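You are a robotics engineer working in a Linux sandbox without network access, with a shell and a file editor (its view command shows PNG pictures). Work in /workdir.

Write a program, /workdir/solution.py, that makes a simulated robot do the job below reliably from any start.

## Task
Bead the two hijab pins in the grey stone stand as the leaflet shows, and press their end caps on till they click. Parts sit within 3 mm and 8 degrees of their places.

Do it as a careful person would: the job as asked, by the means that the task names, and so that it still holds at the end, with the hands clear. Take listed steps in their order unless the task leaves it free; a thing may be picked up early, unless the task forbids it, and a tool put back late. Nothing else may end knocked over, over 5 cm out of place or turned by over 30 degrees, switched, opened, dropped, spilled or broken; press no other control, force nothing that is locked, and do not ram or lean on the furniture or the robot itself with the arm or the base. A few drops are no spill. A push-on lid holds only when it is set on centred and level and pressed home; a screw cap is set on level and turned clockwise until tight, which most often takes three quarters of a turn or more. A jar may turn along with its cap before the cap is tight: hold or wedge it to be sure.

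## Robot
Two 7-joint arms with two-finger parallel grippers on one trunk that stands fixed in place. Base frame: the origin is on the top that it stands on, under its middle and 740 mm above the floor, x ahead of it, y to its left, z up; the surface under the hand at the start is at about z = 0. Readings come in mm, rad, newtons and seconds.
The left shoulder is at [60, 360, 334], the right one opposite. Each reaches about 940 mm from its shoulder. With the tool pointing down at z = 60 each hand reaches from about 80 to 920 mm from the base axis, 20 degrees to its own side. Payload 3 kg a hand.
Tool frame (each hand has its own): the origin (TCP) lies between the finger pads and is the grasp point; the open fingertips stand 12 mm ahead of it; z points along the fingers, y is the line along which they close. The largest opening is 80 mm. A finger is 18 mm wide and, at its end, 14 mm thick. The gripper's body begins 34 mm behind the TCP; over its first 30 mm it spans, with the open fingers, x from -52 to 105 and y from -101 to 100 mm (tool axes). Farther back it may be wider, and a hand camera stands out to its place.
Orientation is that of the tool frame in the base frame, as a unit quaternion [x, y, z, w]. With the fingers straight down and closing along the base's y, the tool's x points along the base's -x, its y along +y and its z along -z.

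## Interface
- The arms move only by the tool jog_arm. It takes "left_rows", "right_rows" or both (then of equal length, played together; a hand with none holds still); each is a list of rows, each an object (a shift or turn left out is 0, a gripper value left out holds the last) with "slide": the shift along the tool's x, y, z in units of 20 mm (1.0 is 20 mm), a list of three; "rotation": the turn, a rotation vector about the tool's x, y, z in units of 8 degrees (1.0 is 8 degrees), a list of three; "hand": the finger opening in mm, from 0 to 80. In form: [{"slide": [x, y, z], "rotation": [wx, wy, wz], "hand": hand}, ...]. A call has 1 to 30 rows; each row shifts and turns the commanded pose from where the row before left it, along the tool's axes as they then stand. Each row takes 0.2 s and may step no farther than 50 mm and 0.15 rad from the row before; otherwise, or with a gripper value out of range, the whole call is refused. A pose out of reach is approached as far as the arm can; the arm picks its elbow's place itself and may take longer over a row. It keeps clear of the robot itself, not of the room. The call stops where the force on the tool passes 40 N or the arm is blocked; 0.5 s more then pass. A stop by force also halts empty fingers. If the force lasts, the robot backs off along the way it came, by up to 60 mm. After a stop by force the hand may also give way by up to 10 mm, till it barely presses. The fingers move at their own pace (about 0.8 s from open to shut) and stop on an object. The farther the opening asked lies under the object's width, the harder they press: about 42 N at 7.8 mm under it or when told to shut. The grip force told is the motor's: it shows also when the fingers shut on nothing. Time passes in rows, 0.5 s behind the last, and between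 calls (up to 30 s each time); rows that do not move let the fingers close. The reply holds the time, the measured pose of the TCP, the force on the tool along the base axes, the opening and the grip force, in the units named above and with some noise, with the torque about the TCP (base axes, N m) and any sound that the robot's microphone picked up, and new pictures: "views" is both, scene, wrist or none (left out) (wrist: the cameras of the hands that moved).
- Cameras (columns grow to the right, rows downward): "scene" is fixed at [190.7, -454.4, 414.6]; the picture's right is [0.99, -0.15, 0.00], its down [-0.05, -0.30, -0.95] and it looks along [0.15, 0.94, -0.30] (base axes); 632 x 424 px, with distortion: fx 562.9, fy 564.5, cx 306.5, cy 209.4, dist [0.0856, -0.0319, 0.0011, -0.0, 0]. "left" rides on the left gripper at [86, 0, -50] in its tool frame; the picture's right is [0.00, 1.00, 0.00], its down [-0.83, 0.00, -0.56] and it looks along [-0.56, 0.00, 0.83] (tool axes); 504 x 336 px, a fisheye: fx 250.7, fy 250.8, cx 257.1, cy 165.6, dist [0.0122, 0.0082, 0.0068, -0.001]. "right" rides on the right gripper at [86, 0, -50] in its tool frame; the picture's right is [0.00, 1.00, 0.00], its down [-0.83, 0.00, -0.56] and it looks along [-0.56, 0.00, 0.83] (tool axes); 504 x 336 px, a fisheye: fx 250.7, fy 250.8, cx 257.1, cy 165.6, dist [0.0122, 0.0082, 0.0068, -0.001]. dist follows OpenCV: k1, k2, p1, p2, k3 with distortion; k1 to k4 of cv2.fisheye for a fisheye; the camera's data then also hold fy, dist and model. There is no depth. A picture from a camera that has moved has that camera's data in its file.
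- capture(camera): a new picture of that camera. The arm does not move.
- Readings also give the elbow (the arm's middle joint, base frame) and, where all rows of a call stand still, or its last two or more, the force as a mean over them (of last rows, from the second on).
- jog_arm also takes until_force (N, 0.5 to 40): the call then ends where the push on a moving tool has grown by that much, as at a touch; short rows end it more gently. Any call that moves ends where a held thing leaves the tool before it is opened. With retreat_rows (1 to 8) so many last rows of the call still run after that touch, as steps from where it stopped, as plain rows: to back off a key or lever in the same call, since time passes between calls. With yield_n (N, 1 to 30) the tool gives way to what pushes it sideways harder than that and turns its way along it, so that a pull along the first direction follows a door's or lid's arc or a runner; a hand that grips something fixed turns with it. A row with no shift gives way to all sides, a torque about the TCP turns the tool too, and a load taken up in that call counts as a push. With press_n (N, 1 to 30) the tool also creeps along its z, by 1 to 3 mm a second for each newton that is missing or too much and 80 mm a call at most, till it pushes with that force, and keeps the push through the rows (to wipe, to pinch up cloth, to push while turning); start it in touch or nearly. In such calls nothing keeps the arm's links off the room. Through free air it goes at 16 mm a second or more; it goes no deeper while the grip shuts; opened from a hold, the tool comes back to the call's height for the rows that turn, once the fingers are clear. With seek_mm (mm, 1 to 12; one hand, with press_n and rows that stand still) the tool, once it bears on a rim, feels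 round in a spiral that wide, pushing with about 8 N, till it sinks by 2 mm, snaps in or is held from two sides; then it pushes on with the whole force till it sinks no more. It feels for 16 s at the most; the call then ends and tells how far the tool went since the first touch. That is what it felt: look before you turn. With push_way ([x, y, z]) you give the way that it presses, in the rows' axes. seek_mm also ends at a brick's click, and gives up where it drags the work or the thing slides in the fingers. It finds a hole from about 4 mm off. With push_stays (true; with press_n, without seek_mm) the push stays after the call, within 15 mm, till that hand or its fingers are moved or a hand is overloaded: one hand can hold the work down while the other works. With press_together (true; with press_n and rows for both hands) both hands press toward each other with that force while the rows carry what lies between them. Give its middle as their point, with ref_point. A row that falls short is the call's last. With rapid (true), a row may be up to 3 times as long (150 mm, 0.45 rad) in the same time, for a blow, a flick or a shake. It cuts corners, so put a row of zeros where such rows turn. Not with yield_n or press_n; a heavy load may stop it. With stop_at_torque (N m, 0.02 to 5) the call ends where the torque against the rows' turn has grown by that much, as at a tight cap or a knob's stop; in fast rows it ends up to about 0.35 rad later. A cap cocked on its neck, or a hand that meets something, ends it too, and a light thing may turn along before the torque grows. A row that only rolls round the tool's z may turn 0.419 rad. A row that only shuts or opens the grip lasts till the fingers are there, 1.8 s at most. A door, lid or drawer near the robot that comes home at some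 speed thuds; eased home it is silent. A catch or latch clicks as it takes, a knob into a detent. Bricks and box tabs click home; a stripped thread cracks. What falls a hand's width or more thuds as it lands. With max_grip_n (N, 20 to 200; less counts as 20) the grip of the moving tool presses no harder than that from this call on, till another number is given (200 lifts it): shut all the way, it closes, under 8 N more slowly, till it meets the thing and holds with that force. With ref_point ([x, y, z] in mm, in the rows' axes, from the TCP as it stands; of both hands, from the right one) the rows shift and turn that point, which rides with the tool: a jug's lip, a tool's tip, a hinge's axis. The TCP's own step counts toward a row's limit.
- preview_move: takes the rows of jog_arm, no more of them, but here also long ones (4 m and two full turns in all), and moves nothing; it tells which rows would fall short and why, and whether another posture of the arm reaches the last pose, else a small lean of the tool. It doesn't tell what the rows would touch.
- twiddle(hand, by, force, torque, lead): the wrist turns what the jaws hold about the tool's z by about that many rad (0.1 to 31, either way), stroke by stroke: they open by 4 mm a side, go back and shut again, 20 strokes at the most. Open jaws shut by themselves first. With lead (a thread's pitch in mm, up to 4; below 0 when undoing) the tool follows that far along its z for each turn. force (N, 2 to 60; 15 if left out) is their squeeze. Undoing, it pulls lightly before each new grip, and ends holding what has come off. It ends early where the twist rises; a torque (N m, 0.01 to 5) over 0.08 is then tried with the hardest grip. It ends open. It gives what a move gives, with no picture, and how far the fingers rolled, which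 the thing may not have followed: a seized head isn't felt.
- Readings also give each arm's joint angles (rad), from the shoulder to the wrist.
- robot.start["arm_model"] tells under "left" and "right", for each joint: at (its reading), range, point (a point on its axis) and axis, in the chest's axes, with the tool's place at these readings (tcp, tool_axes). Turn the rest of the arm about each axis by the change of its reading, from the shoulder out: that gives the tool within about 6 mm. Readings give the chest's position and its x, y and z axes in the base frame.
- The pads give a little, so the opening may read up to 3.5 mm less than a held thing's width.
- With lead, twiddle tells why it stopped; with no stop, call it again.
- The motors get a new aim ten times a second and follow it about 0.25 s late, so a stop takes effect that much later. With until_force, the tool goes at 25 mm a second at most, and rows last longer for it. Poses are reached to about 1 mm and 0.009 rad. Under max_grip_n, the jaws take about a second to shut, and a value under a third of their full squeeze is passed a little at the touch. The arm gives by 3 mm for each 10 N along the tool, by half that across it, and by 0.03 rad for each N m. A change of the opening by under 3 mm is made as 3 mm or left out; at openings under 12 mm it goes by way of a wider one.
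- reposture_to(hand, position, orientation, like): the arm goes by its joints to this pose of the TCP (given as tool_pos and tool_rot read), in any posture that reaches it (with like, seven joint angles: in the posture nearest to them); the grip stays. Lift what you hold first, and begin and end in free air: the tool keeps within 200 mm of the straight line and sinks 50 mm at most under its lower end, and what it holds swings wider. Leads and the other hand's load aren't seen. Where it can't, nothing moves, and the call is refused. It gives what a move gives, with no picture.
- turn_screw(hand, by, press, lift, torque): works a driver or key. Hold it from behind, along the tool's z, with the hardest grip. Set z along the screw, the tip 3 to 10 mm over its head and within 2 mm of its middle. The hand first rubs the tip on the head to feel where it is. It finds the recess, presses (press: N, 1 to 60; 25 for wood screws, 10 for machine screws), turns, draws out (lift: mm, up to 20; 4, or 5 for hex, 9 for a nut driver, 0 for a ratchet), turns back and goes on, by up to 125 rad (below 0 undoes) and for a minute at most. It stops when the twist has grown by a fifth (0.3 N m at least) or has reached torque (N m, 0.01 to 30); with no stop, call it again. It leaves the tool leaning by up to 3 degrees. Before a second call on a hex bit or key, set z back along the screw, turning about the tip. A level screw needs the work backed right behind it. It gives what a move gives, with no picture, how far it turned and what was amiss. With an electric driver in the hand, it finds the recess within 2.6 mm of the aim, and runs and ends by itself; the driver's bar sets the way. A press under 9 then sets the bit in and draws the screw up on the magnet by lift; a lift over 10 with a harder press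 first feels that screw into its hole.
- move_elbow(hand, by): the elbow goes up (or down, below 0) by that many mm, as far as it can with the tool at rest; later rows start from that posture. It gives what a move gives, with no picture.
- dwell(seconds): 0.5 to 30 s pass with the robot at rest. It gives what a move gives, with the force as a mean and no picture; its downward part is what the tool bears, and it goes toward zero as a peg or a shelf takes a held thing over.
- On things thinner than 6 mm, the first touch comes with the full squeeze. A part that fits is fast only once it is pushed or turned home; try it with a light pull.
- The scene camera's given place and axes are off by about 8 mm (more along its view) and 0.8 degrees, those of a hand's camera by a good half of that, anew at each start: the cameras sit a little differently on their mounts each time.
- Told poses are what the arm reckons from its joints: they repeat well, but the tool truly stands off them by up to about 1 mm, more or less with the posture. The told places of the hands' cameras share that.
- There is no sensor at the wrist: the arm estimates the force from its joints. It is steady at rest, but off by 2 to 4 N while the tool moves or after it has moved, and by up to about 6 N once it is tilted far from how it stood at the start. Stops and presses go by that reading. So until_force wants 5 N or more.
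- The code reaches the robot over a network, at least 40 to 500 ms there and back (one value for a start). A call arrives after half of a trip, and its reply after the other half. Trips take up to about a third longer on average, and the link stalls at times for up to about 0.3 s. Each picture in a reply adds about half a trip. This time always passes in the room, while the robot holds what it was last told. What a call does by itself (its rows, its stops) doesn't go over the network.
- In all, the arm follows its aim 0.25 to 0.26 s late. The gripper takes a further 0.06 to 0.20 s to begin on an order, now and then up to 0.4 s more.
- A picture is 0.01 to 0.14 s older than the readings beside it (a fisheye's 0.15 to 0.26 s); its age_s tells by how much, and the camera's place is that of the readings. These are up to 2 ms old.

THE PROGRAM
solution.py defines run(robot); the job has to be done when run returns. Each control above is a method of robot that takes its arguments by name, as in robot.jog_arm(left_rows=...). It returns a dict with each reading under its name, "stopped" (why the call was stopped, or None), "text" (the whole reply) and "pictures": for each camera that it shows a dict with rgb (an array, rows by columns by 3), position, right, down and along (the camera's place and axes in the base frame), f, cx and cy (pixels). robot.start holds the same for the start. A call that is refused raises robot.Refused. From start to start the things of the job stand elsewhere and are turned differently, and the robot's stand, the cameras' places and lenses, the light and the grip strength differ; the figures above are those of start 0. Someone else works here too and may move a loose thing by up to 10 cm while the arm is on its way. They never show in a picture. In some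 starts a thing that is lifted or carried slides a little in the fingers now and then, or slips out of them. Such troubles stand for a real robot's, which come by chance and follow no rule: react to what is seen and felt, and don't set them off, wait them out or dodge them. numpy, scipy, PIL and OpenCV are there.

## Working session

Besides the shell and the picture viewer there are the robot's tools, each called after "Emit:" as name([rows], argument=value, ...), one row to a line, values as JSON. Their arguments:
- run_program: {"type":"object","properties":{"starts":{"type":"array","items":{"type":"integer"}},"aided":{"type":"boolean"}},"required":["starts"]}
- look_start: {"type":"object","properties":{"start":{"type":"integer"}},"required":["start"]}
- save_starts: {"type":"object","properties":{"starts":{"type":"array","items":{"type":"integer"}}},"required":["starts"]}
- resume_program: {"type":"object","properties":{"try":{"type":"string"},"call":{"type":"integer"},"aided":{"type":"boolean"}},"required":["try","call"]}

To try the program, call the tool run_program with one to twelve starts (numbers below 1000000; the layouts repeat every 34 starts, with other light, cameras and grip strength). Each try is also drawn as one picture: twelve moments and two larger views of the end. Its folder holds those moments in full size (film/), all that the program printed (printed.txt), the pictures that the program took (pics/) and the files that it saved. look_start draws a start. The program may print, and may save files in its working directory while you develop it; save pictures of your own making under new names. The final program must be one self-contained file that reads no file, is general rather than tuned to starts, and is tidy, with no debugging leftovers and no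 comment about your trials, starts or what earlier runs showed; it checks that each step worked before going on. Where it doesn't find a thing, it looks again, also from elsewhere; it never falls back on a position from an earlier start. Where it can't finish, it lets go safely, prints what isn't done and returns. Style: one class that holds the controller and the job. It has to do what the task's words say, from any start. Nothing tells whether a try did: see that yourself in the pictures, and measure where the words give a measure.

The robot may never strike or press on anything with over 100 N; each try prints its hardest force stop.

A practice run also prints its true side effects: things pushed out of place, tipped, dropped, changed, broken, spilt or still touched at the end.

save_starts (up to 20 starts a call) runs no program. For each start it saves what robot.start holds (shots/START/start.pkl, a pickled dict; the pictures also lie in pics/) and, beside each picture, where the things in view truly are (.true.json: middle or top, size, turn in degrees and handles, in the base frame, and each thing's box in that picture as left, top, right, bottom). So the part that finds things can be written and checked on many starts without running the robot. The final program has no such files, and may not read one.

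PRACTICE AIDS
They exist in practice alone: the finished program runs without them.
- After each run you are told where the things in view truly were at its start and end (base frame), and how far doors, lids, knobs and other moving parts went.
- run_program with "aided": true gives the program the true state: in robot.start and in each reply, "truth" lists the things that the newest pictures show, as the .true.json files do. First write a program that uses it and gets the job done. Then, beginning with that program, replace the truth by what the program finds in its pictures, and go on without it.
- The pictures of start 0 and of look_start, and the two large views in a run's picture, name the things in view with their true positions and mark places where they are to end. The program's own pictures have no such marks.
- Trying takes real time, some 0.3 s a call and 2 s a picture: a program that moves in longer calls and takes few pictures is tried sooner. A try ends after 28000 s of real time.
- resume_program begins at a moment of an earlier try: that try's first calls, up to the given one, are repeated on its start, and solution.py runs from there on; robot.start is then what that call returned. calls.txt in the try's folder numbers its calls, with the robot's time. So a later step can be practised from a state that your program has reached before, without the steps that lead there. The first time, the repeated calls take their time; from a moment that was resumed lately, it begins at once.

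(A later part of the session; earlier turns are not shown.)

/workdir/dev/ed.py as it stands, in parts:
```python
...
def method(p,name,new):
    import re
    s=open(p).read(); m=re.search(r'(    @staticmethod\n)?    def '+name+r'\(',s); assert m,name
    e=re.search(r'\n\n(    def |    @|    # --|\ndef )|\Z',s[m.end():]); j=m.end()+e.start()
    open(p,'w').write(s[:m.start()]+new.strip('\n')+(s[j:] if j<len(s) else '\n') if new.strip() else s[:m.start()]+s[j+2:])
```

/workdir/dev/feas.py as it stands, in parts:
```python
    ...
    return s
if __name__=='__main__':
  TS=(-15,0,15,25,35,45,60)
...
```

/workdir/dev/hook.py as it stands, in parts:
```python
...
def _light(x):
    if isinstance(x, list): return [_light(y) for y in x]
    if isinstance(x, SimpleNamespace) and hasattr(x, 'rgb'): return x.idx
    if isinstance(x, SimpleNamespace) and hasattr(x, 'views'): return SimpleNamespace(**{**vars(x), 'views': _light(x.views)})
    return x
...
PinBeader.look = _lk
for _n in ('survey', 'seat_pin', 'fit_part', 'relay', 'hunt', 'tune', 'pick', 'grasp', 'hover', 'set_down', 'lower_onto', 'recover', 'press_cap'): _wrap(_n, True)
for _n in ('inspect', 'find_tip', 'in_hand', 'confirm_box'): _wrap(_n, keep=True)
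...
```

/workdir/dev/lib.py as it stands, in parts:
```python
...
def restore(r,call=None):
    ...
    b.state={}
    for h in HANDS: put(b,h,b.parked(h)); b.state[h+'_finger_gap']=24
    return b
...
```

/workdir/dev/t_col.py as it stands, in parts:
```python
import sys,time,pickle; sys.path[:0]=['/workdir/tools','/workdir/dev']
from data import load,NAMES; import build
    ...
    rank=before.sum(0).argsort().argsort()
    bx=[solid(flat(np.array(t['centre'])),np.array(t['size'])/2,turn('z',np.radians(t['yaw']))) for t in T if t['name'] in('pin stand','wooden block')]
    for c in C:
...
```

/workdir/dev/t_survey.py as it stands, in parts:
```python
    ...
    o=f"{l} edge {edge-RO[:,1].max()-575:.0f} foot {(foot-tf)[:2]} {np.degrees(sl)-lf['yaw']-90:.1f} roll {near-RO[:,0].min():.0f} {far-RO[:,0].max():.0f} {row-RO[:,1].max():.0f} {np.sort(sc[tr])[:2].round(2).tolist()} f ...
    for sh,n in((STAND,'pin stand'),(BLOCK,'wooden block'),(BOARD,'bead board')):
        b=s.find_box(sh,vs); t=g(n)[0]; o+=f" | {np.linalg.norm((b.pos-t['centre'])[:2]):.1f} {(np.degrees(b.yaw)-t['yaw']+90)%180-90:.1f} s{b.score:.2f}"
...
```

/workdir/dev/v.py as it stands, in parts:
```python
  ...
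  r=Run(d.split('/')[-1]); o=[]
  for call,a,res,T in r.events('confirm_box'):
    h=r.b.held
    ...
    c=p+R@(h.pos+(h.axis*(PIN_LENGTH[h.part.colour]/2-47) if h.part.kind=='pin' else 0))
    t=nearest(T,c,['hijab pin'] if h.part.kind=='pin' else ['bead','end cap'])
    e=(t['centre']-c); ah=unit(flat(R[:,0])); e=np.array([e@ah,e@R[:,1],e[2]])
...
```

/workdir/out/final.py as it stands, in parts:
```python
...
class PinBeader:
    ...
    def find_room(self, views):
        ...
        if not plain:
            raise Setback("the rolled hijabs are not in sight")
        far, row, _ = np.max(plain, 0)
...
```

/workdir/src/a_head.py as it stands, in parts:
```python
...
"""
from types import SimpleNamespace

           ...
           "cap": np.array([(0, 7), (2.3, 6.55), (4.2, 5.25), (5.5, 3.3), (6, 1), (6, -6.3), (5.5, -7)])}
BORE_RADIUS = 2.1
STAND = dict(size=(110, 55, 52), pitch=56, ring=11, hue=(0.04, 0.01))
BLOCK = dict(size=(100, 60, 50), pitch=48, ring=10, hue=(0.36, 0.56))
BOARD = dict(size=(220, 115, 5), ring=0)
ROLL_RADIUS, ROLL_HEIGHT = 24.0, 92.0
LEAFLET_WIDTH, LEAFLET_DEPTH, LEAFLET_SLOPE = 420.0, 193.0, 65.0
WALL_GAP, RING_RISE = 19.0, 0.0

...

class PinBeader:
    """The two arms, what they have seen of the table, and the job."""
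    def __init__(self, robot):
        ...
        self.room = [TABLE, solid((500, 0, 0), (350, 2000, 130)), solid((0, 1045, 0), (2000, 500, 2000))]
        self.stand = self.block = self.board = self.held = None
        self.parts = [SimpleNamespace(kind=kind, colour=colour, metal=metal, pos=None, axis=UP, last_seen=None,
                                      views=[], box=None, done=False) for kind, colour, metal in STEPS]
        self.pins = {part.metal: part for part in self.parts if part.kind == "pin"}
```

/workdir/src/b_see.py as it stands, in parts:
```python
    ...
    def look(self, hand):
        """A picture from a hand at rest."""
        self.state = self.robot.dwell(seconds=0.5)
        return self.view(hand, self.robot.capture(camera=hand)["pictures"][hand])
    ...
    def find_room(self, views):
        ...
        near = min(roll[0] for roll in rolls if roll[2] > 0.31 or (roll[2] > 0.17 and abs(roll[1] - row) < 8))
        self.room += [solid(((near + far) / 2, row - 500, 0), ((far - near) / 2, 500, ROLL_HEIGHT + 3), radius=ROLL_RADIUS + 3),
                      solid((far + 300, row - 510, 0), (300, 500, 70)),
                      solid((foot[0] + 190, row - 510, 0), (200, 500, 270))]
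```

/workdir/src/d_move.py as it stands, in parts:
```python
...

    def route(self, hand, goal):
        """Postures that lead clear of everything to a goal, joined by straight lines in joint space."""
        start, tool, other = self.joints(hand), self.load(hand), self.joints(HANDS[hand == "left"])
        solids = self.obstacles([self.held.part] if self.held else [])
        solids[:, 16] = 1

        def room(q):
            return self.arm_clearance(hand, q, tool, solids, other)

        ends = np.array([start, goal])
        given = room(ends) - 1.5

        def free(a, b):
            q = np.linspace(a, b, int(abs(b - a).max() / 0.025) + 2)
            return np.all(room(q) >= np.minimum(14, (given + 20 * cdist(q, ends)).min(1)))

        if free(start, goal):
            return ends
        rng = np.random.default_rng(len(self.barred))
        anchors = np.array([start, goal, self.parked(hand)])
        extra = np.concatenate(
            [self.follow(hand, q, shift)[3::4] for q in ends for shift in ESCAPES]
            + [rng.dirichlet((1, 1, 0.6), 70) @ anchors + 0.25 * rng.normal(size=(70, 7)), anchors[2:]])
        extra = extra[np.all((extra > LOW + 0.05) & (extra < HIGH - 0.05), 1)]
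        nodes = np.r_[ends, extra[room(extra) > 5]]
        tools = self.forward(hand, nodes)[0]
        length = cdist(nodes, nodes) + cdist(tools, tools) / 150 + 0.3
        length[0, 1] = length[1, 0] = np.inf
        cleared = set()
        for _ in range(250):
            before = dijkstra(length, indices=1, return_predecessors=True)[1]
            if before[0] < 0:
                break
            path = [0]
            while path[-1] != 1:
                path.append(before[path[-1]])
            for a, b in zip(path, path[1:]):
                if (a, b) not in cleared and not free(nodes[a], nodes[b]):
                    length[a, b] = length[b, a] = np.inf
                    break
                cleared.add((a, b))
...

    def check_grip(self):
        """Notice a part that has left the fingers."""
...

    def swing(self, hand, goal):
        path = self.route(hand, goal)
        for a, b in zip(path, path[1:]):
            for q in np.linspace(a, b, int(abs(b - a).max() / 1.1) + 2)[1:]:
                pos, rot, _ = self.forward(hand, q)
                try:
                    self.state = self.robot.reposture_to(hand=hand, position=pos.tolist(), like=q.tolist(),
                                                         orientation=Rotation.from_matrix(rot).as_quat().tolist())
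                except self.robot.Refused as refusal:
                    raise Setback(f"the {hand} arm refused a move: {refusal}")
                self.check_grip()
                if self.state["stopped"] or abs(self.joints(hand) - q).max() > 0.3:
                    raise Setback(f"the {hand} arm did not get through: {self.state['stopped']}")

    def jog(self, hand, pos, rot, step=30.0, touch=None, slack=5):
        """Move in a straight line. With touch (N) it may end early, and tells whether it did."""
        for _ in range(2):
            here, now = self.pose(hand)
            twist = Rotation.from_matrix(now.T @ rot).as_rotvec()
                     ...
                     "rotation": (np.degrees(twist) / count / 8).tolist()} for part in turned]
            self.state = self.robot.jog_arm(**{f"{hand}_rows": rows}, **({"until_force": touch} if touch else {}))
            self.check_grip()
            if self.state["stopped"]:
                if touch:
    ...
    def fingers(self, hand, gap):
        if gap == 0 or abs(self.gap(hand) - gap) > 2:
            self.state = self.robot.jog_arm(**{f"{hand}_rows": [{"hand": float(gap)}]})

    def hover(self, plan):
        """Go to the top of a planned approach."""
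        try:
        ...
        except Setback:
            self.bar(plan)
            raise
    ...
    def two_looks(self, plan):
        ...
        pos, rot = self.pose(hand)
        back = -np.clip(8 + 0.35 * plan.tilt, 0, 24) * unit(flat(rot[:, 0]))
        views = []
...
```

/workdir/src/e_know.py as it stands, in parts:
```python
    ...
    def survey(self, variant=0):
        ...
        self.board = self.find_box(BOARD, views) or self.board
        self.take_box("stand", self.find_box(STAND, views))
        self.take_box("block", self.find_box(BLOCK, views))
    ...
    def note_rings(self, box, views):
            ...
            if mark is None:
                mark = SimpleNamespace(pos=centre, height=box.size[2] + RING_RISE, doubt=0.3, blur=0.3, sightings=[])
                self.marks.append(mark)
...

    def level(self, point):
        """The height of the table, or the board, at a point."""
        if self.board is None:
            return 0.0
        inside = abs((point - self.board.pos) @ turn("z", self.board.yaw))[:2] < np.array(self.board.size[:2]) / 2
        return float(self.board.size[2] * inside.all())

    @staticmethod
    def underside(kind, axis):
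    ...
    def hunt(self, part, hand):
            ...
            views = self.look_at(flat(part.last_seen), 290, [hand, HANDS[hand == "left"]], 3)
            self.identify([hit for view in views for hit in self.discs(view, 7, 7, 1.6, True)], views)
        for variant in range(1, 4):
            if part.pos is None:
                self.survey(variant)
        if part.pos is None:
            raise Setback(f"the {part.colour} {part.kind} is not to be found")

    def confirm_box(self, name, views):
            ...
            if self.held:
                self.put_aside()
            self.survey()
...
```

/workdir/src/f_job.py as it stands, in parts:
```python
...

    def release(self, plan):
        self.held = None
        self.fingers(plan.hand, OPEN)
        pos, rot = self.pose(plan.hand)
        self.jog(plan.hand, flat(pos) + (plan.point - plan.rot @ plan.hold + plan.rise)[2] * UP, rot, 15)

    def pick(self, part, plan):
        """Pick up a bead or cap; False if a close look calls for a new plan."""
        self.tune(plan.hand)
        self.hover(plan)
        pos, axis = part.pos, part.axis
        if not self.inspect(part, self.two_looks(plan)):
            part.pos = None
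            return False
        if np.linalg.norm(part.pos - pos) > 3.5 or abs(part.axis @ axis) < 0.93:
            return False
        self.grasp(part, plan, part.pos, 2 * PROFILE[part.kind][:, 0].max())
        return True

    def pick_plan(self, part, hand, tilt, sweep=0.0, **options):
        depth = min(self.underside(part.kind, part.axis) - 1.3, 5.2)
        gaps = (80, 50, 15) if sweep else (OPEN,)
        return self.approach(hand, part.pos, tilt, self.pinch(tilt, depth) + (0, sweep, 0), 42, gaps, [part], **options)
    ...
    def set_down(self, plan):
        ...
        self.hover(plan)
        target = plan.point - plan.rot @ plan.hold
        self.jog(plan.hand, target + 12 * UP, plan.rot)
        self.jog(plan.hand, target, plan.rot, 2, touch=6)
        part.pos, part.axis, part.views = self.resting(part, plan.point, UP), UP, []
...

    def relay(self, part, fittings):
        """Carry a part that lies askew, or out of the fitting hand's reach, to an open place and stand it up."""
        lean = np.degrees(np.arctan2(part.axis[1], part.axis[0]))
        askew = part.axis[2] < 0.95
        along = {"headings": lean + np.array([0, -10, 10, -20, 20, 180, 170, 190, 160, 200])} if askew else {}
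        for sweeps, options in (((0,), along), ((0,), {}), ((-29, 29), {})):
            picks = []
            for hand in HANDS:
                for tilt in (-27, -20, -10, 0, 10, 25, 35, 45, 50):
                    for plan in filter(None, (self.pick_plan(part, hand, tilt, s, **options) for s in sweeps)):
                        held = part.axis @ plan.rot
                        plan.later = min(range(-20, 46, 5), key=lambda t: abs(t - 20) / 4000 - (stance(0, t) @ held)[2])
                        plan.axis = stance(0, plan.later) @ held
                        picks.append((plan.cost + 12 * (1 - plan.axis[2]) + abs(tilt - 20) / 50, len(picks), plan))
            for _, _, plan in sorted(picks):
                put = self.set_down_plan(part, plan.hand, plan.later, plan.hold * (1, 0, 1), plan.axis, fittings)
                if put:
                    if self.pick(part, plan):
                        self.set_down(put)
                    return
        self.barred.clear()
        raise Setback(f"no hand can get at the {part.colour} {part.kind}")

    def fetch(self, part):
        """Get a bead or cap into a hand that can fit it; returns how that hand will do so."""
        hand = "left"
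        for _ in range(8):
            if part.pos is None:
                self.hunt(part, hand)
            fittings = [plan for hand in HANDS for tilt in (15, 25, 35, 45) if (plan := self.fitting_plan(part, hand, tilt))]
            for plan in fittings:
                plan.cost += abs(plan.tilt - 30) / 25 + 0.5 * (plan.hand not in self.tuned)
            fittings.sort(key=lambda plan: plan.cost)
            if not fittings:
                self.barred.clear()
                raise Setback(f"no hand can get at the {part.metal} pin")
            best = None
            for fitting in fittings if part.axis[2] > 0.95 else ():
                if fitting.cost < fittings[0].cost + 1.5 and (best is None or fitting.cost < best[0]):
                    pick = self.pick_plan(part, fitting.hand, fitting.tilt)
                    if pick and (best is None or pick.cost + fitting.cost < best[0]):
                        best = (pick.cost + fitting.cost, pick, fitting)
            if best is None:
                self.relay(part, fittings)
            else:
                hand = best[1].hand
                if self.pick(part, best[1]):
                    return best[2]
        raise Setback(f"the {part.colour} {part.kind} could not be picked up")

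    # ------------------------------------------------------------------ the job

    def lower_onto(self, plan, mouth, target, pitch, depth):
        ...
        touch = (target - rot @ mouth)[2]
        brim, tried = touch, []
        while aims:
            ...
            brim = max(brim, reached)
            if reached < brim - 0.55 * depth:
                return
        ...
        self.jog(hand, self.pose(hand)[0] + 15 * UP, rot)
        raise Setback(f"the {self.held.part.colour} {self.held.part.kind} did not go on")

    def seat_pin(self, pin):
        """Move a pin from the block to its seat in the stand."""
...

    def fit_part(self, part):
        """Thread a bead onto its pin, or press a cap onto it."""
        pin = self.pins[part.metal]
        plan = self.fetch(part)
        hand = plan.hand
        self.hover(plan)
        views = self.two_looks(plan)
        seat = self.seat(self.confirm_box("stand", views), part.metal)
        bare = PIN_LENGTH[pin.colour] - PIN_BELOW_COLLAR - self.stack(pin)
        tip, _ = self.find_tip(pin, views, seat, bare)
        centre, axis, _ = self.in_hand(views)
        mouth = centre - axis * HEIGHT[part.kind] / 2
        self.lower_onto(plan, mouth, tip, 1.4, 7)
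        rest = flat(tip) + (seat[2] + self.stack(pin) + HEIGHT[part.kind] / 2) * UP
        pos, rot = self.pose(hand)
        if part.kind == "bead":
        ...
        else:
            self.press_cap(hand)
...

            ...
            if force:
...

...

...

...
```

```bash
cd /workdir; cp -r src /workdir/out/src_ctx3; cat > /tmp/e.py <<'E'
import sys; sys.path.insert(0,'/workdir/dev')
from ed import *
# ---- head
sub(A,'ROLL_RADIUS, ROLL_HEIGHT = 24.0, 92.0','ROLL_RADIUS, ROLL_HEIGHT, ROLL_PITCH = 24.0, 92.0, 80.0')
sub(A,'WALL_GAP, RING_RISE = 19.0, 0.0','WALL_GAP = 19.0')
sub(K,'height=box.size[2] + RING_RISE','height=box.size[2]')
sub(A,'''        self.stand = self.block = self.board = self.held = None
''','''        self.stand = self.block = self.board = self.held = None
        self.surveys, self.clicked = 0, False
''')
sub(B,'''        self.room += [solid(((near + far) / 2, row - 500, 0), ((far - near) / 2, 500, ROLL_HEIGHT + 3), radius=ROLL_RADIUS + 3),
''','''        radius, height = ROLL_RADIUS + 3, ROLL_HEIGHT + 3
        self.room += [solid((at, row - 500, 0), (0, 500, height), radius=radius)
                      for at in np.linspace(near, far, round((far - near) / ROLL_PITCH) + 1)]
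''')
sub(B,'''                      solid((far + 300, row - 510, 0), (300, 500, 70)),
                      solid((foot[0] + 190''','''        self.room += [solid((far + 300, row - 510, 0), (300, 500, 70)), solid((foot[0] + 190''')
# ---- plan
method(C,'approach','''
    def hand_room(self, tool, tcps, rots, solids):
        """The room left round the hand at each of its poses."""
        spheres = self.placed(tool, tcps, rots)
        return np.minimum(self.clearance(spheres, solids), self.apart(spheres[..., tool[:, 3] > 0, :], KEEP_OUT))

    def approach(self, hand, point, tilt, hold, rise, gaps=(OPEN,), without=(), headings=range(0, 360, 10),
                 slant=False, leeway=0):
        """The best stance for bringing the tool's point hold onto a point, or None.

        The hand comes down from rise mm above or, with slant, along its fingers. It may use up leeway mm
        of the margins that are built into the obstacles.
        """
        solids, tool = self.obstacles(without), self.gripper(*gaps)
        other = self.parked(HANDS[hand == "left"])
        headings = np.array([heading for heading in headings if not any(
            hand == b.hand and abs(tilt - b.tilt) < 5 and abs((heading - b.heading + 180) % 360 - 180) < 25
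            and np.linalg.norm(point - b.point) < 15 for b in self.barred)], float)
        rots = stance(headings, tilt)
        tcps = point - rots @ hold
        room = self.hand_room(tool, tcps, rots, solids) + leeway
        options = []
        for k in np.nonzero(room > 0)[0]:
            q = self.inverse(hand, tcps[k], rots[k])
            cost = self.strain(q) + 0.04 * abs(q - self.joints(hand)).sum(1) + 2 * max(1 - room[k] / 20, 0) ** 2
            options += [(c, k, posture) for c, posture in zip(cost, q)]
        options.sort(key=lambda option: option[0])
        best = None
        for first in range(0, len(options), 60):
            batch = options[first:first + 60]
            free = self.arm_clearance(hand, np.array([option[2] for option in batch]), PALM, solids, other) + leeway
            for (cost, k, q), space in zip(batch, free):
                if space <= 0 or (best and cost + max(1 - space / 25, 0) ** 2 >= best.cost):
                    continue
                way = -rots[k][:, 2] if slant else UP
                path = self.follow(hand, q, rise * way)
                space = self.arm_clearance(hand, path, PALM, solids, other).min() + leeway
                cost += max(1 - space / 25, 0) ** 2 + self.strain(path).max() - self.strain(q)
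                smooth = abs(np.diff(path, axis=0)).max() < 0.15 and np.all((path > LOW + 0.02) & (path < HIGH - 0.02))
                lane = self.hand_room(tool, np.linspace(tcps[k], tcps[k] + rise * way, 5), rots[k], solids) + leeway
                if space > 0 and smooth and lane.min() > 0 and (best is None or cost < best.cost):
                    best = SimpleNamespace(hand=hand, heading=headings[k], tilt=tilt, rot=rots[k], hold=hold,
                                           point=point, tcp=tcps[k], way=way, rise=rise, above=path[-1],
                                           gaps=gaps, leeway=leeway, cost=cost)
            if best and best.cost < batch[-1][0]:
                break
        return best
''')
method(C,'pinch','''
    @staticmethod
    def pinch(tilt, depth, by_the_edge=False):
        """Where between the pads a point lies that is depth above the fingers' lowest corner."""
        sin, cos = abs(np.sin(np.radians(tilt))), np.cos(np.radians(tilt))
        x = min(abs(tilt) / 5.5, 6)
        if by_the_edge:
            x = min(x, max(9 - (depth - 1.6 * cos) / (sin + 1e-9), 0))
        return np.array([-x * np.sign(tilt), 0, 12 - (depth - (9 - x) * sin) / cos])
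''')
# ---- move
method(D,'route','''
    def route(self, hand, goal):
        """Postures that lead clear of everything to a goal, joined by straight lines in joint space."""
        tool, other = self.load(hand), self.joints(HANDS[hand == "left"])
        solids = self.obstacles([self.held.part] if self.held else [])
        solids[:, 16] = 1
        ends = np.array([self.joints(hand), goal])

        def room(q):
            return self.arm_clearance(hand, q, tool, solids, other)

        def free(a, b):
            q = np.linspace(a, b, int(abs(b - a).max() / 0.025) + 2)
            return np.all(room(q) >= np.minimum(margin, (given + margin * cdist(q, ends)).min(1)))

        rng = np.random.default_rng(len(self.barred))
        anchors = np.r_[ends, [self.parked(hand)]]
        given = room(ends) - 1.5
        for margin, count in ((16, 70), (7, 160)):
            if free(*ends):
                return ends
            shifts = [(q, shift) for q in ends for shift in (*ESCAPES, -150 * self.forward(hand, q)[1][:, 2])]
            nodes = np.concatenate([self.follow(hand, q, shift)[3::4] for q, shift in shifts] + [
                rng.dirichlet((1, 1, 0.6), count) @ anchors + 0.25 * rng.normal(size=(count, 7)), anchors[2:]])
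            nodes = nodes[np.all((nodes > LOW + 0.05) & (nodes < HIGH - 0.05), 1)]
            nodes = np.r_[ends, nodes[room(nodes) > 5]]
            path = self.shortest(nodes, self.forward(hand, nodes)[0], free)
            if path:
                return nodes[path]
        raise Setback(f"no clear way for the {hand} arm")

    @staticmethod
    def shortest(nodes, tools, free):
        """The shortest chain of free steps from the first node to the second, or None."""
        length = cdist(nodes, nodes) + cdist(tools, tools) / 150 + 0.3
        cleared = set()
        for _ in range(3 * len(nodes)):
            before = dijkstra(length, indices=1, return_predecessors=True)[1]
            if before[0] < 0:
                break
            path = [0]
            while path[-1] != 1:
                path.append(before[path[-1]])
            for a, b in zip(path, path[1:]):
                if (a, b) not in cleared and not free(nodes[a], nodes[b]):
                    length[a, b] = length[b, a] = np.inf
                    break
                cleared.add((a, b))
            else:
                return path
        return None
''')
method(D,'check_grip','''
    def command(self, control, **arguments):
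        """Call one of the robot's moves; listen for a click, and notice a part that has left the fingers."""
        try:
            self.state = getattr(self.robot, control)(**arguments)
        except self.robot.Refused as refusal:
            raise Refusal(f"a move was refused: {refusal}")
        self.clicked |= "snap" in self.state["text"] or "click" in self.state["text"]
        held = self.held
        if held and (self.gap(held.hand) < held.gap / 2 or "left the tool" in (self.state["stopped"] or "")):
            self.held, held.part.pos, held.part.box = None, None, None
            held.part.last_seen = flat(self.pose(held.hand)[0])
            raise Setback(f"the {held.part.name} slipped from the fingers")
''')
method(D,'swing','''
    def swing(self, hand, goal):
        """Follow a route by the joints; a stretch that the robot will not take so is felt along in short jogs."""
        path = self.route(hand, goal)
        for start, end in zip(path, path[1:]):
            stops = np.linspace(start, end, int(abs(end - start).max() / 1.1) + 2)
            for a, b in zip(stops, stops[1:]):
                pos, rot, _ = self.forward(hand, b)
                try:
                    self.command("reposture_to", hand=hand, position=pos.tolist(), like=b.tolist(),
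                                 orientation=Rotation.from_matrix(rot).as_quat().tolist())
                except Refusal:
                    for q in np.linspace(a, b, int(abs(b - a).max() / 0.15) + 2)[1:]:
                        if self.jog(hand, *self.forward(hand, q)[:2], touch=15, slack=12):
                            break
                if self.state["stopped"] or abs(self.joints(hand) - b).max() > 0.3:
                    raise Setback(f"the {hand} arm did not get through")
''')
sub(D,'''            self.state = self.robot.jog_arm(**{f"{hand}_rows": rows}, **({"until_force": touch} if touch else {}))
            self.check_grip()
''','''            self.command("jog_arm", **{f"{hand}_rows": rows}, **({"until_force": touch} if touch else {}))
''')
sub(D,'''self.state = self.robot.jog_arm(**{f"{hand}_rows": [{"hand": float(gap)}]})''','''self.command("jog_arm", **{f"{hand}_rows": [{"hand": float(gap)}]})''')
sub(B,'self.state = self.robot.dwell(seconds=0.5)','self.command("dwell", seconds=0.5)')
sub(D,'            self.bar(plan)','            self.barred.append(plan)')
method(D,'bar','')
sub(D,'back = -np.clip(8 + 0.35 * plan.tilt, 0, 24) * unit(flat(rot[:, 0]))','back = -np.interp(plan.tilt, (-25, 45, 65), (0, 24, 62)) * plan.way[2] ** 4 * unit(flat(rot[:, 0]))')
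sub(A,'''class PinBeader:''','''class Refusal(Setback):
    """The robot would not make a move."""


class PinBeader:''')
sub(A,'''SimpleNamespace(kind=kind, colour=colour, metal=metal, pos=None, axis=UP, last_seen=None,
                                      views=[], box=None, done=False) for kind, colour, metal in STEPS]''','''SimpleNamespace(name=f"{colour} {kind}", kind=kind, colour=colour, metal=metal, pos=None,
                                      axis=UP, last_seen=None, views=[], box=None, done=False)
                      for kind, colour, metal in STEPS]''')
# ---- know
method(K,'survey','''
    def survey(self):
        """Look over the whole table with both hands, from new places each time, and take stock."""
        turn_no, views = self.surveys % 5, []
        self.surveys += 1
        for hand, lookouts in LOOKOUTS.items():
            for pos, heading in lookouts:
                pos = np.array(pos) + (-45 * (turn_no % 2), 25 * (turn_no % 3), 15 * (turn_no // 2))
                plan = self.approach(hand, pos, 30, 0 * UP, 1, headings=heading + np.arange(-20, 21, 10) - 25 * turn_no)
                if plan:
                    self.hover(plan)
                    views.append(self.look(hand))
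        first = self.block is None
        if first:
            self.balance(views)
        hits = self.patches(views)
        if first:
            for reach in (13, 6):
                self.marks = [mark for mark in self.gather(hits, views, 7, reach) if len(mark.sightings) > 3]
                self.calibrate()
            self.marks = []
            self.find_room(views)
            self.board = self.find_box(BOARD, views)
        self.locate("stand", STAND, views)
        self.locate("block", BLOCK, views)
        self.identify(hits, views)
        self.calibrate()

    def patches(self, views):
        return [hit for view in views for hit in self.discs(view, 7, 7, 1.6, True)]
''')
method(K,'take_box','''
    def locate(self, name, shape, views):
        """Find the stand or the block. If it has been moved, its pins and what is on them went with it."""
        old, box = getattr(self, name), self.find_box(shape, views)
        if old is not None and (box is None or box.score < 0.75 * old.score or np.linalg.norm(box.pos - old.pos) < 3):
            return
        if box is None:
            raise Setback(f"the {name} is not in sight")
        if old is not None and np.cos(box.yaw - old.yaw) < 0:
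            box.yaw += np.pi
        setattr(self, name, box)
        for part in self.parts:
            if part.box == name:
                part.pos = self.seat(box, part.metal) + (0 if part.kind == "pin" else part.pos[2] - box.size[2]) * UP
''')
sub(A,'box=None, done=False)','box="block" if kind == "pin" else None, done=False)')
method(K,'level','''
    def level(self, point):
        """The height on which a part at this point rests: the board's, unless there is room for it beside that."""
        if self.board is None:
            return 0.0
        beyond = abs((point - self.board.pos) @ turn("z", self.board.yaw))[:2] - np.array(self.board.size[:2]) / 2
        return float(self.board.size[2] * (beyond.max() < 3.2))
''')
sub(K,'''            self.identify([hit for view in views for hit in self.discs(view, 7, 7, 1.6, True)], views)
        for variant in range(1, 4):
            if part.pos is None:
                self.survey(variant)''','''            self.identify(self.patches(views), views)
        for _ in range(2):
            if part.pos is None:
                self.survey()''')
method(K,'confirm_box','''
    def measure_seat(self, name, metal, plan, views):
        """A pin's ring on the stand or the block, as these views show it; a box that has gone is sought again."""
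        box = getattr(self, name)
        pos, yaw, score = self.fit_box(box, views, 4)
        if score < 0.5 * box.score:
            self.barred.append(plan)
            self.survey()
            raise Setback(f"the {name} did not show where it was")
        return self.seat(SimpleNamespace(**{**vars(box), "pos": pos, "yaw": yaw}), metal)
''')
sub(K,'{part.colour} {part.kind}','{part.name}',0)
# ---- job
method(F,'grasp','''
    def grasp(self, part, plan, point):
        """Come down on a point, close on the part, make sure of it and lift it."""
        hand, target = plan.hand, point - plan.rot @ plan.hold
        try:
            self.jog(hand, target + plan.rise * plan.way, plan.rot)
            self.fingers(hand, max(plan.gaps))
            self.jog(hand, target + 14 * plan.way, plan.rot)
            self.settle(hand, target + 14 * plan.way, plan.rot, 0.8)
            if self.jog(hand, target, plan.rot, 3, touch=7) and self.pose(hand)[0][2] > target[2] + 1.5:
                raise Setback(f"the fingers met something over the {part.name}")
            self.fingers(hand, 0)
            if not GRIP[part.kind][0] < self.gap(hand) < GRIP[part.kind][1]:
                if part.kind == "bead" and abs(self.gap(hand) - HEIGHT["bead"]) < 1.5:
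                    part.axis = plan.rot[:, 1]
                raise Setback(f"the fingers did not close rightly on the {part.name}")
        except Setback:
            self.barred.append(plan)
            self.fingers(hand, max(plan.gaps))
            self.jog(hand, self.pose(hand)[0] + 30 * plan.way, plan.rot, 15, slack=30)
            raise
        pos, rot = self.pose(hand)
        self.held = SimpleNamespace(part=part, hand=hand, gap=self.gap(hand), tilt=plan.tilt,
                                    pos=(part.pos - pos) @ rot * (1, 0, 1), axis=part.axis @ rot)
        part.box = None
        self.jog(hand, pos + plan.rise * plan.way, plan.rot, 15)
''')
sub(A,'BORE_RADIUS = 2.1','BORE_RADIUS = 2.1\nGRIP = {"pin": (1.0, 4.3), "bead": (11.5, 16.5), "cap": (8.5, 13.0)}')
method(F,'release','''
    def release(self, plan):
        """Let go and rise to the top of the approach."""
        self.held = None
        self.fingers(plan.hand, OPEN)
        pos, rot = self.pose(plan.hand)
        self.jog(plan.hand, flat(pos) + (plan.tcp[2] + plan.rise) * UP, rot, 15, slack=12)
''')
method(F,'pick','''
    def pick(self, part, plan):
        """Pick up a bead or cap; False if a close look calls for a new plan."""
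        self.tune(plan.hand)
        self.hover(plan)
        axis = part.axis
        if not self.inspect(part, self.two_looks(plan)):
            part.pos = None
            return False
        shift = part.pos - plan.point
        room = self.hand_room(self.gripper(*plan.gaps), plan.tcp + shift, plan.rot, self.obstacles([part]))
        if np.linalg.norm(shift) > 3.5 or abs(part.axis @ axis) < 0.93 or room + plan.leeway < -1:
            return False
        self.grasp(part, plan, part.pos)
        return True
''')
method(F,'pick_plan','''
    def pick_plan(self, part, hand, tilt, sweep=0, depth=5.2, **options):
        """How a hand would take a bead or cap. With sweep, it lies that far off centre and one finger brings it in."""
        hold = self.pinch(tilt, min(self.underside(part.kind, part.axis) - 1.3, depth), sweep != 0) + (0, sweep, 0)
        gaps = np.linspace(15, 2 * abs(sweep) + 19, 3) if sweep else (OPEN,)
        return self.approach(hand, part.pos, tilt, hold, 50 if sweep else 42, gaps, [part], slant=sweep != 0, **options)
''')
sub(F,'''        target = plan.point - plan.rot @ plan.hold
        self.jog(plan.hand, target + 12 * UP, plan.rot)
        self.jog(plan.hand, target, plan.rot, 2, touch=6)''','''        self.jog(plan.hand, plan.tcp + 12 * UP, plan.rot)
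        self.jog(plan.hand, plan.tcp, plan.rot, 2, touch=6)''')
method(F,'put_aside','''
    def put_aside(self, tip_by=0):
        """Put down the bead or cap in hand. Tipped half way over, a bead falls flat however it was held."""
        held = self.held
        tilt = max(held.tilt - tip_by, -25)
        plan = self.set_down_plan(held.part, held.hand, tilt, held.pos, stance(0, tilt) @ held.axis)
        if plan is None:
            raise Setback(f"there is no room to put the {held.part.name} down")
        self.set_down(plan)
''')
method(F,'relay','''
    def relay(self, part, fittings):
        """Carry a part that lies askew, or out of the fitting hand's reach, to an open place and stand it up."""
        headings = np.arange(0, 360, 5)
        lean = np.degrees(np.arctan2(part.axis[1], part.axis[0]))
        square = headings[abs((headings - lean + 90) % 180 - 90) < 18] if part.axis[2] < 0.95 else headings[::2]
        for sweeps, options in (((0,), dict(headings=square)), ((0,), dict(headings=square, depth=3)),
                                ((0,), dict(headings=headings, leeway=2)), ((-30.5, -15, 15, 30.5), {}),
                                ((-30.5, -15, 0, 15, 30.5), dict(headings=headings, leeway=5))):
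            picks = []
            for hand, tilt, sweep in product(HANDS, (-29, -22, -10, 0, 10, 20, 27, 33, 39, 45, 52), sweeps):
                plan = self.pick_plan(part, hand, tilt, sweep, **options)
                if plan:
                    held = part.axis @ plan.rot
                    plan.later = min(range(-20, 51, 5), key=lambda t: abs(t - 20) / 4000 - (stance(0, t) @ held)[2])
                    plan.axis = stance(0, plan.later) @ held
                    plan.cost += 12 * (1 - plan.axis[2]) + abs(tilt - 20) / 50
                    picks.append(plan)
            for plan in sorted(picks, key=lambda plan: plan.cost):
                put = self.set_down_plan(part, plan.hand, plan.later, plan.hold * (1, 0, 1), plan.axis, fittings)
                if put:
                    if self.pick(part, plan):
                        self.held.tilt = plan.later
                        self.set_down(put)
                    return
        self.barred.clear()
        raise Setback(f"no hand can get at the {part.name}")
''')
sub(A,'from types import','from itertools import product\nfrom types import')
method(F,'fetch','''
    def fetch(self, part):
        """Get a bead or cap, upright, into a hand that can fit it."""
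        hand = "left"
        for _ in range(10):
            if part.pos is None:
                self.hunt(part, hand)
            fittings = [plan for way in product(HANDS, (15, 25, 35, 45)) if (plan := self.fitting_plan(part, *way))]
            if not fittings:
                self.barred.clear()
                raise Setback(f"no hand can get at the {part.metal} pin")
            for plan in fittings:
                plan.cost += abs(plan.tilt - 30) / 25 + 0.5 * (plan.hand not in self.tuned)
            fittings.sort(key=lambda plan: plan.cost)
            best = None
            for fitting in fittings if part.axis[2] > 0.95 else ():
                if fitting.cost < (best.cost if best else fittings[0].cost + 1.5):
                    pick = self.pick_plan(part, fitting.hand, fitting.tilt)
                    if pick and (best is None or pick.cost + fitting.cost < best.cost):
                        pick.cost += fitting.cost
                        best = pick
            if best is None:
                self.relay(part, fittings)
            elif self.pick(part, best):
                return
            else:
                hand = best.hand
        raise Setback(f"the {part.name} could not be picked up")
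''')
sub(F,'if reached < brim - 0.55 * depth:','if self.clicked or reached < brim - 0.55 * depth:')
sub(F,'        brim, tried = touch, []','        brim, tried, self.clicked = touch, [], False')
sub(F,'{self.held.part.colour} {self.held.part.kind}','{self.held.part.name}')
method(F,'seat_pin','''
    @staticmethod
    def pin_grip(pin):
        """How far above the foot of its collar a pin is held."""
        return PIN_LENGTH[pin.colour] - PIN_BELOW_COLLAR - 19

    def pin_plan(self, pin, hand, tilt, box):
        """How a hand would draw a pin from its ring in a box, or put it there."""
        return self.approach(hand, self.seat(box, pin.metal) + self.pin_grip(pin) * UP, tilt, 0 * UP, 66, without=[pin])

    def draw_pin(self, pin):
        """Take a pin out of the block with a hand that can also put it into the stand."""
        best = None
        for tilt, hand in product((25, 15, 35, 0, 45, -15, 60), HANDS):
            cost = abs(tilt - 25) / 25 + 0.5 * (hand not in self.tuned) + (tilt > 45)
            take = (best is None or cost < best.cost) and self.pin_plan(pin, hand, tilt, self.block)
            put = take and self.pin_plan(pin, hand, tilt, self.stand)
            if put and (best is None or cost + take.cost + put.cost < best.cost):
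                take.cost += cost + put.cost
                best = take
        if best is None:
            self.barred.clear()
            raise Setback(f"no hand can move the {pin.name}")
        self.tune(best.hand)
        self.hover(best)
        views = self.two_looks(best)
        seat = self.measure_seat("block", pin.metal, best, views)
        pin.pos = (flat(self.find_tip(pin, views, seat, 30)[0]) + flat(seat)) / 2 + seat[2] * UP
        self.grasp(pin, best, pin.pos + self.pin_grip(pin) * UP)

    def plant_pin(self, pin, name):
        """Put the pin in hand into its ring in the stand or the block; False if the hand cannot get there."""
        hand, box = self.held.hand, getattr(self, name)
        plan = self.pin_plan(pin, hand, self.held.tilt, box)
        if plan is None:
            return False
        self.hover(plan)
        seat = self.measure_seat(name, pin.metal, plan, self.two_looks(plan))
        self.lower_onto(plan, self.held.pos - PIN_BELOW_COLLAR * self.held.axis, seat, 2.6, 12)
        pos, rot = self.pose(hand)
        home = pos[2] + seat[2] - (pos + rot @ self.held.pos)[2]
        self.jog(hand, flat(pos) + (home + 6) * UP, rot, 5, touch=9)
        self.jog(hand, flat(self.pose(hand)[0]) + (home - 2) * UP, rot, 1.5, touch=5)
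        pin.pos, pin.axis, pin.box = self.seat(box, pin.metal), UP, name
        self.release(plan)
        return True

    def seat_pin(self, pin):
        """Move a pin from the block to its seat in the stand."""
        if pin.box != "stand":
            if self.held is None:
                self.draw_pin(pin)
            if not self.plant_pin(pin, "stand"):
                if not self.plant_pin(pin, "block"):
                    self.barred.clear()
                raise Setback(f"the {pin.name} has to be taken another way")
        self.verify(pin)
''')
method(F,'fit_part','''
    def fit_part(self, part):
        """Thread a bead onto its pin, or press a cap onto it."""
        if part.box != "stand":
            if self.held is None:
                self.fetch(part)
            plan = self.fitting_plan(part, self.held.hand, self.held.tilt)
            if plan is None:
                self.put_aside()
                raise Setback(f"the {part.name} has to be taken another way")
            self.thread(part, plan)
        self.verify(part)

    def thread(self, part, plan):
        """Bring the part in hand down over its pin's tip and let go of it there."""
        pin, hand = self.pins[part.metal], plan.hand
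        self.hover(plan)
        views = self.two_looks(plan)
        seat = self.measure_seat("stand", part.metal, plan, views)
        tip, _ = self.find_tip(pin, views, seat, PIN_LENGTH[pin.colour] - PIN_BELOW_COLLAR - self.stack(pin))
        centre, axis, _ = self.in_hand(views)
        try:
            self.lower_onto(plan, centre - axis * HEIGHT[part.kind] / 2, tip + flat(seat - tip) / 2, 1.4, 7)
        except Setback:
            self.barred.append(plan)
            if self.held:
                self.rise(hand)
                self.put_aside(45 if part.kind == "bead" else 0)
            raise
        pos, rot = self.pose(hand)
        if part.kind == "bead":
            self.jog(hand, flat(pos) + (plan.point - rot @ centre + UP)[2] * UP, rot, 4, touch=8)
            part.pos = pin.pos + (self.stack(pin) + HEIGHT["bead"] / 2) * UP
        else:
            self.press_cap(hand)
            part.pos = flat(pin.pos) + tip[2] * UP
        part.axis, part.box = UP, "stand"
        self.release(plan)

    def verify(self, part):
        hand = min(HANDS, key=lambda hand: np.linalg.norm(self.pose(hand)[0] - part.pos))
        self.shows(part, [self.look(hand)])
        part.done = True

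    def shows(self, part, views):
        return True
''')
method(F,'press_cap','''
    def press_cap(self, hand):
        """Press the held cap straight down, ever harder, until it is heard to go home."""
        for force in (10, 15, 20, 25, 30):
            if not self.clicked:
                down = -UP @ self.pose(hand)[1]
                self.command("jog_arm", **{f"{hand}_rows": [{}] * 8}, press_n=force, push_way=down.tolist())
''')
method(F,'recover','''
    def rise(self, hand):
        """Lift a hand out of the work."""
        pos, rot = self.pose(hand)
        if pos[2] < 150 and self.can_shift(hand, 45 * UP):
            self.jog(hand, pos + 45 * UP, rot, 10, touch=15, slack=30)
''')
method(F,'attempt','''
    def attempt(self, step, *arguments):
        """Carry out a step, starting it afresh after a setback."""
        for tries in range(9):
            try:
                for hand in HANDS if tries else ():
                    self.rise(hand)
                return step(*arguments)
            except Setback as setback:
                print(f"Setback: {setback}.")
        raise Setback("a step keeps failing")
''')
method(F,'run','''
    def run(self):
        try:
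            self.work()
        except Setback as setback:
            print(f"Giving up: {setback}.")
        for hand in HANDS:
            try:
                self.rise(hand)
                self.swing(hand, self.parked(hand))
            except Setback as setback:
                print(f"While clearing away: {setback}.")
        left = [f"{part.name} ({part.metal} pin)" for part in self.parts if not part.done]
        print("Not done: " + ", ".join(left) if left else "Both pins are beaded and capped.")
''')
sub(H,"'recover', 'press_cap'","'put_aside', 'press_cap'")
sub(H,"'confirm_box')","'measure_seat', 'shows')")
sub(H,"    return x\n_PICS","    if isinstance(x, SimpleNamespace) and hasattr(x, 'heading'): return None\n    return x\n_PICS")
E
python3 /tmp/e.py && sh dev/mk.sh; tail -4 src/b_see.py
```

```text
1509 solution.py
        self.room += [solid((at, row - 500, 0), (0, 500, height), radius=radius)
                      for at in np.linspace(near, far, round((far - near) / ROLL_PITCH) + 1)]
        self.room += [solid((far + 300, row - 510, 0), (300, 500, 70)), solid((foot[0] + 190, row - 510, 0), (200, 500, 270))]
```

```bash
cd /workdir; cat > /tmp/e.py <<'E'
import sys; sys.path.insert(0,'/workdir/dev')
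from ed import *
sub(F,'''        if part.kind == "bead":
            self.jog(hand, flat(pos) + (plan.point - rot @ centre + UP)[2] * UP, rot, 4, touch=8)
            part.pos = pin.pos + (self.stack(pin) + HEIGHT["bead"] / 2) * UP
        else:
            self.press_cap(hand)
            part.pos = flat(pin.pos) + tip[2] * UP
        part.axis, part.box = UP, "stand"
        self.release(plan)
''','''        height = pin.pos[2] + self.stack(pin) + HEIGHT["bead"] / 2 if part.kind == "bead" else tip[2]
        self.held, part.pos, part.axis, part.box = None, flat(pin.pos) + height * UP, UP, "stand"
        try:
            if part.kind == "bead":
                self.jog(hand, flat(pos) + (plan.point - rot @ centre + UP)[2] * UP, rot, 4, touch=8)
            else:
                self.press_cap(hand)
        finally:
            self.release(plan)
''')
sub(B,'''        self.room += [solid((far + 300, row - 510, 0), (300, 500, 70)), solid((foot[0] + 190, row - 510, 0), (200, 500, 270))]''','''        self.room += [solid((far + 300, row - 510, 0), (300, 500, 70)),
                      solid((foot[0] + 190, row - 510, 0), (200, 500, 270))]''')
E
python3 /tmp/e.py; sh dev/mk.sh
cat > dev/sim.py <<'E'
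import sys,time; sys.path[:0]=['/workdir/tools','/workdir/dev']
from data import load
from lib import *
class Sim(PinBeader):
    def __init__(s,l):
        super().__init__(SimpleNamespace(start={})); s.state={'text':'','stopped':None}; s.log=[]
        L,T=load(l); g=lambda n:[t for t in T if t['name']==n]
        row=max(t['centre'][1] for t in g('rolled hijab')); edge=row+575
        lf=max(g('leaflet'),key=lambda t:t['centre'][1]); R=turn('z',np.radians(lf['yaw']+90)); foot=flat(np.array(lf['centre']))-R[:,0]*96.5
        F=R@turn('y',np.radians(90-LEAFLET_SLOPE)); xs=[t['centre'][0] for t in g('rolled hijab')]; far=max(xs)
        s.room=[TABLE,solid((400,edge+WALL_GAP+500,0),(2000,500,2000)),solid(foot+F@(96,0,130),(100,218,180),F),solid((foot[0]+193+500,0,0),(500,2000,2000))]
        s.room+=[solid((x,row-500,0),(0,500,95),radius=27) for x in np.linspace(min(xs),far,3)]+[solid((far+300,row-510,0),(300,500,70)),solid((foot[0]+190,row-510,0),(200,500,270))]
        mk=lambda t,K:SimpleNamespace(pos=flat(np.array(t['centre'])),yaw=np.radians(t['yaw']),score=1,**K)
        s.stand=mk(g('pin stand')[0],STAND); s.block=mk(g('wooden block')[0],BLOCK); s.board=mk(g('bead board')[0],BOARD); s.edge=edge
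        gold=np.array(max(g('hijab pin'),key=lambda t:t['size'][2])['centre'])
        if np.linalg.norm((s.seat(s.block,'gold')-gold)[:2])>9: s.block.yaw+=np.pi
        B,C=g('bead'),g('end cap')
        for p in s.parts:
            if p.kind=='pin': p.pos=s.seat(s.block,p.metal); continue
            t=(B if p.kind=='bead' else C).pop(); p.pos=np.array(t['centre'])
            if t['tilt']>10:
                loc=(p.pos-s.board.pos)@turn('z',s.board.yaw); k=np.argmax(abs(loc[:2])-(110,57.5)); out=turn('z',s.board.yaw)[:,k]*np.sign(loc[k])
                p.axis=out*np.sin(np.radians(t['tilt']))+UP*np.cos(np.radians(t['tilt']))
        for h in HANDS: put(s,h,s.parked(h)); s.state[h+'_finger_gap']=24
        s.tuned=set(HANDS)
    def swing(s,h,goal): s.route(h,goal); put(s,h,goal)
    def jog(s,h,pos,rot,*a,**k): put(s,h,s.follow(h,s.joints(h),pos-s.pose(h)[0])[-1]); return False
    def settle(s,*a): pass
    def fingers(s,h,g): s.state[h+'_finger_gap']=g or {'pin':2.2,'bead':14,'cap':12}[s.cur.kind]
    def look(s,h): return None
    def inspect(s,p,v): return True
    def measure_seat(s,n,m,*a): return s.seat(getattr(s,n),m)
    def find_tip(s,pin,v,near,bare): return near+(PIN_LENGTH[pin.colour]-47)*UP,1
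    def in_hand(s,v): return s.held.pos,s.held.axis,1
    def lower_onto(s,plan,mouth,target,pitch,depth): s.jog(plan.hand,target-plan.rot@mouth-depth*UP,plan.rot)
    def press_cap(s,h): pass
    def verify(s,p): p.done=True
    def grasp(s,part,plan,point):
        s.cur=part
        if plan.leeway or len(plan.gaps)>1 or s.inrelay: s.log.append(f'R{point.round().astype(int)[:2]}{plan.hand[0]}{plan.tilt}y{plan.hold[1]:.0f}w{plan.leeway}')
        super().grasp(part,plan,point)
    inrelay=False
    def relay(s,*a):
        s.inrelay=True
        try: super().relay(*a)
        finally: s.inrelay=False
def _p(*a):
    if a[0] not in S.log: S.log.append(a[0])
final.print=_p
if __name__=='__main__':
  for l in map(int,sys.argv[1:]):
    S=Sim(l); t=time.time()
    for p in S.parts:
        try: S.attempt(S.seat_pin if p.kind=='pin' else S.fit_part,p)
        except Setback: S.log.append(f'FAIL{p.pos}'); S.held=None
    print(l,round(time.time()-t),*S.log,flush=True)
E
export OMP_NUM_THREADS=1; python3 dev/sim.py $(seq 0 2 33) > out/s0.txt 2>&1 & python3 dev/sim.py $(seq 1 2 33) > out/s1.txt 2>&1; wait; cat out/s0.txt out/s1.txt | sort -n
```

```text
1511 solution.py
0 26 R[359 336]r20y0w0
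1 11
2 17
3 30
4 14 R[178 407]l52y0w0
5 21
6 31
7 21 R[156 431]l52y-30w0
8 27
9 31 R[518 233]r39y0w0
10 19 R[209 356]r-10y0w0
11 33 R[126 445]l52y-30w0
12 10
13 16 R[579 275]l39y0w0 R[526 350]l20y0w0 R[199 360]r-29y0w0
14 31 Setback: no hand can get at the silver cap. FAIL[160. 386.   7.]
15 11
16 16
17 12
18 25 R[316  52]l10y0w0
19 74 R[321 395]l20y0w0 Setback: no hand can get at the white bead. FAIL[155. 440.   5.] Setback: no hand can get at the silver cap. FAIL[167. 369.   7.]
20 21
21 20
22 80 Setback: no clear way for the left arm. R[181 502]l20y-15w5
23 16
24 10
25 11 R[182 264]r0y30w0
26 91 Setback: no clear way for the left arm. R[135 503]l20y-30w5 Setback: the silver cap has to be taken another way. FAIL[340. 200.   7.]
27 25
28 32 Setback: no hand can get at the silver cap. FAIL[137. 272.   7.]
29 14
30 12
31 20 R[405 356]l27y0w0 R[232 262]r0y0w0
32 8
33 20 R[432 118]r-29y0w0
```

```bash
cd /workdir; cat > /tmp/a.py <<'E'
import sys; sys.path.insert(0,'dev')
import sim; from sim import *
def parts(s,hand,q,tool):
    solids=s.obstacles([s.held.part] if s.held else []); solids[:,16]=1
    links=s.body(hand,q[None],tool); other=HANDS[hand=='left']
    front=np.concatenate([*links[4:-1],links[-1][:,tool[:,3]>0]],1)
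    return np.array([s.clearance(np.concatenate(links[2:-1],1),solids)[0]-6,s.clearance(links[-1],solids)[0],s.apart(np.concatenate([links[3],front],1),KEEP_OUT)[0],s.apart(front,np.concatenate(links[1:3],1)[0])[0]-16,s.apart(np.concatenate(links[2:],1),np.concatenate(s.body(other,s.joints(other),PALM)[1:]))[0]-14])
old=Sim.route
def route(s,h,g):
    try: return old(s,h,g)
    except Setback:
        print(h,'held',s.held and s.held.part.name)
        for q in (s.joints(h),g):
            p,R,_=s.forward(h,q); print('  ',q,p,np.degrees(np.arctan2(R[1,0],R[0,0])).round(),np.degrees(np.arcsin(R[2,0])).round(),parts(s,h,q,s.load(h)))
        raise KeyError
Sim.route=route
for l in (22,26):
    S=sim.S=Sim(l)
    try:
      for p in S.parts: S.attempt(S.seat_pin if p.kind=='pin' else S.fit_part,p)
    except KeyError: print(S.stand.pos,S.edge)
E
OMP_NUM_THREADS=1 python3 /tmp/a.py
```

```text
left held None
   [-0.21 -0.28  0.18  2.87  0.02  1.16 -0.07] [275.2  372.75 154.83] 180.0 35.0 [118.31  23.88  83.51  93.06 287.02]
   [ 0.14  0.43 -0.24  2.7   2.46 -0.42 -3.35] [220.97 505.31  61.97] 135.0 27.0 [ 41.7   16.01  14.69  75.76 278.65]
[259. 395.   0.] 575.0
left held None
   [ 0.19 -0.39 -0.37  2.97  2.64 -0.33  0.64] [255.87 438.75 152.89] 20.0 14.0 [111.37  23.05  52.51  15.96 398.16]
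   [ 1.07  0.91 -1.3   3.    1.12  0.91 -1.32] [154.89 535.99  60.92] -170.0 27.0 [ 37.9   -1.94  33.5   34.33 126.43]
[232. 430.   0.] 625.0
```

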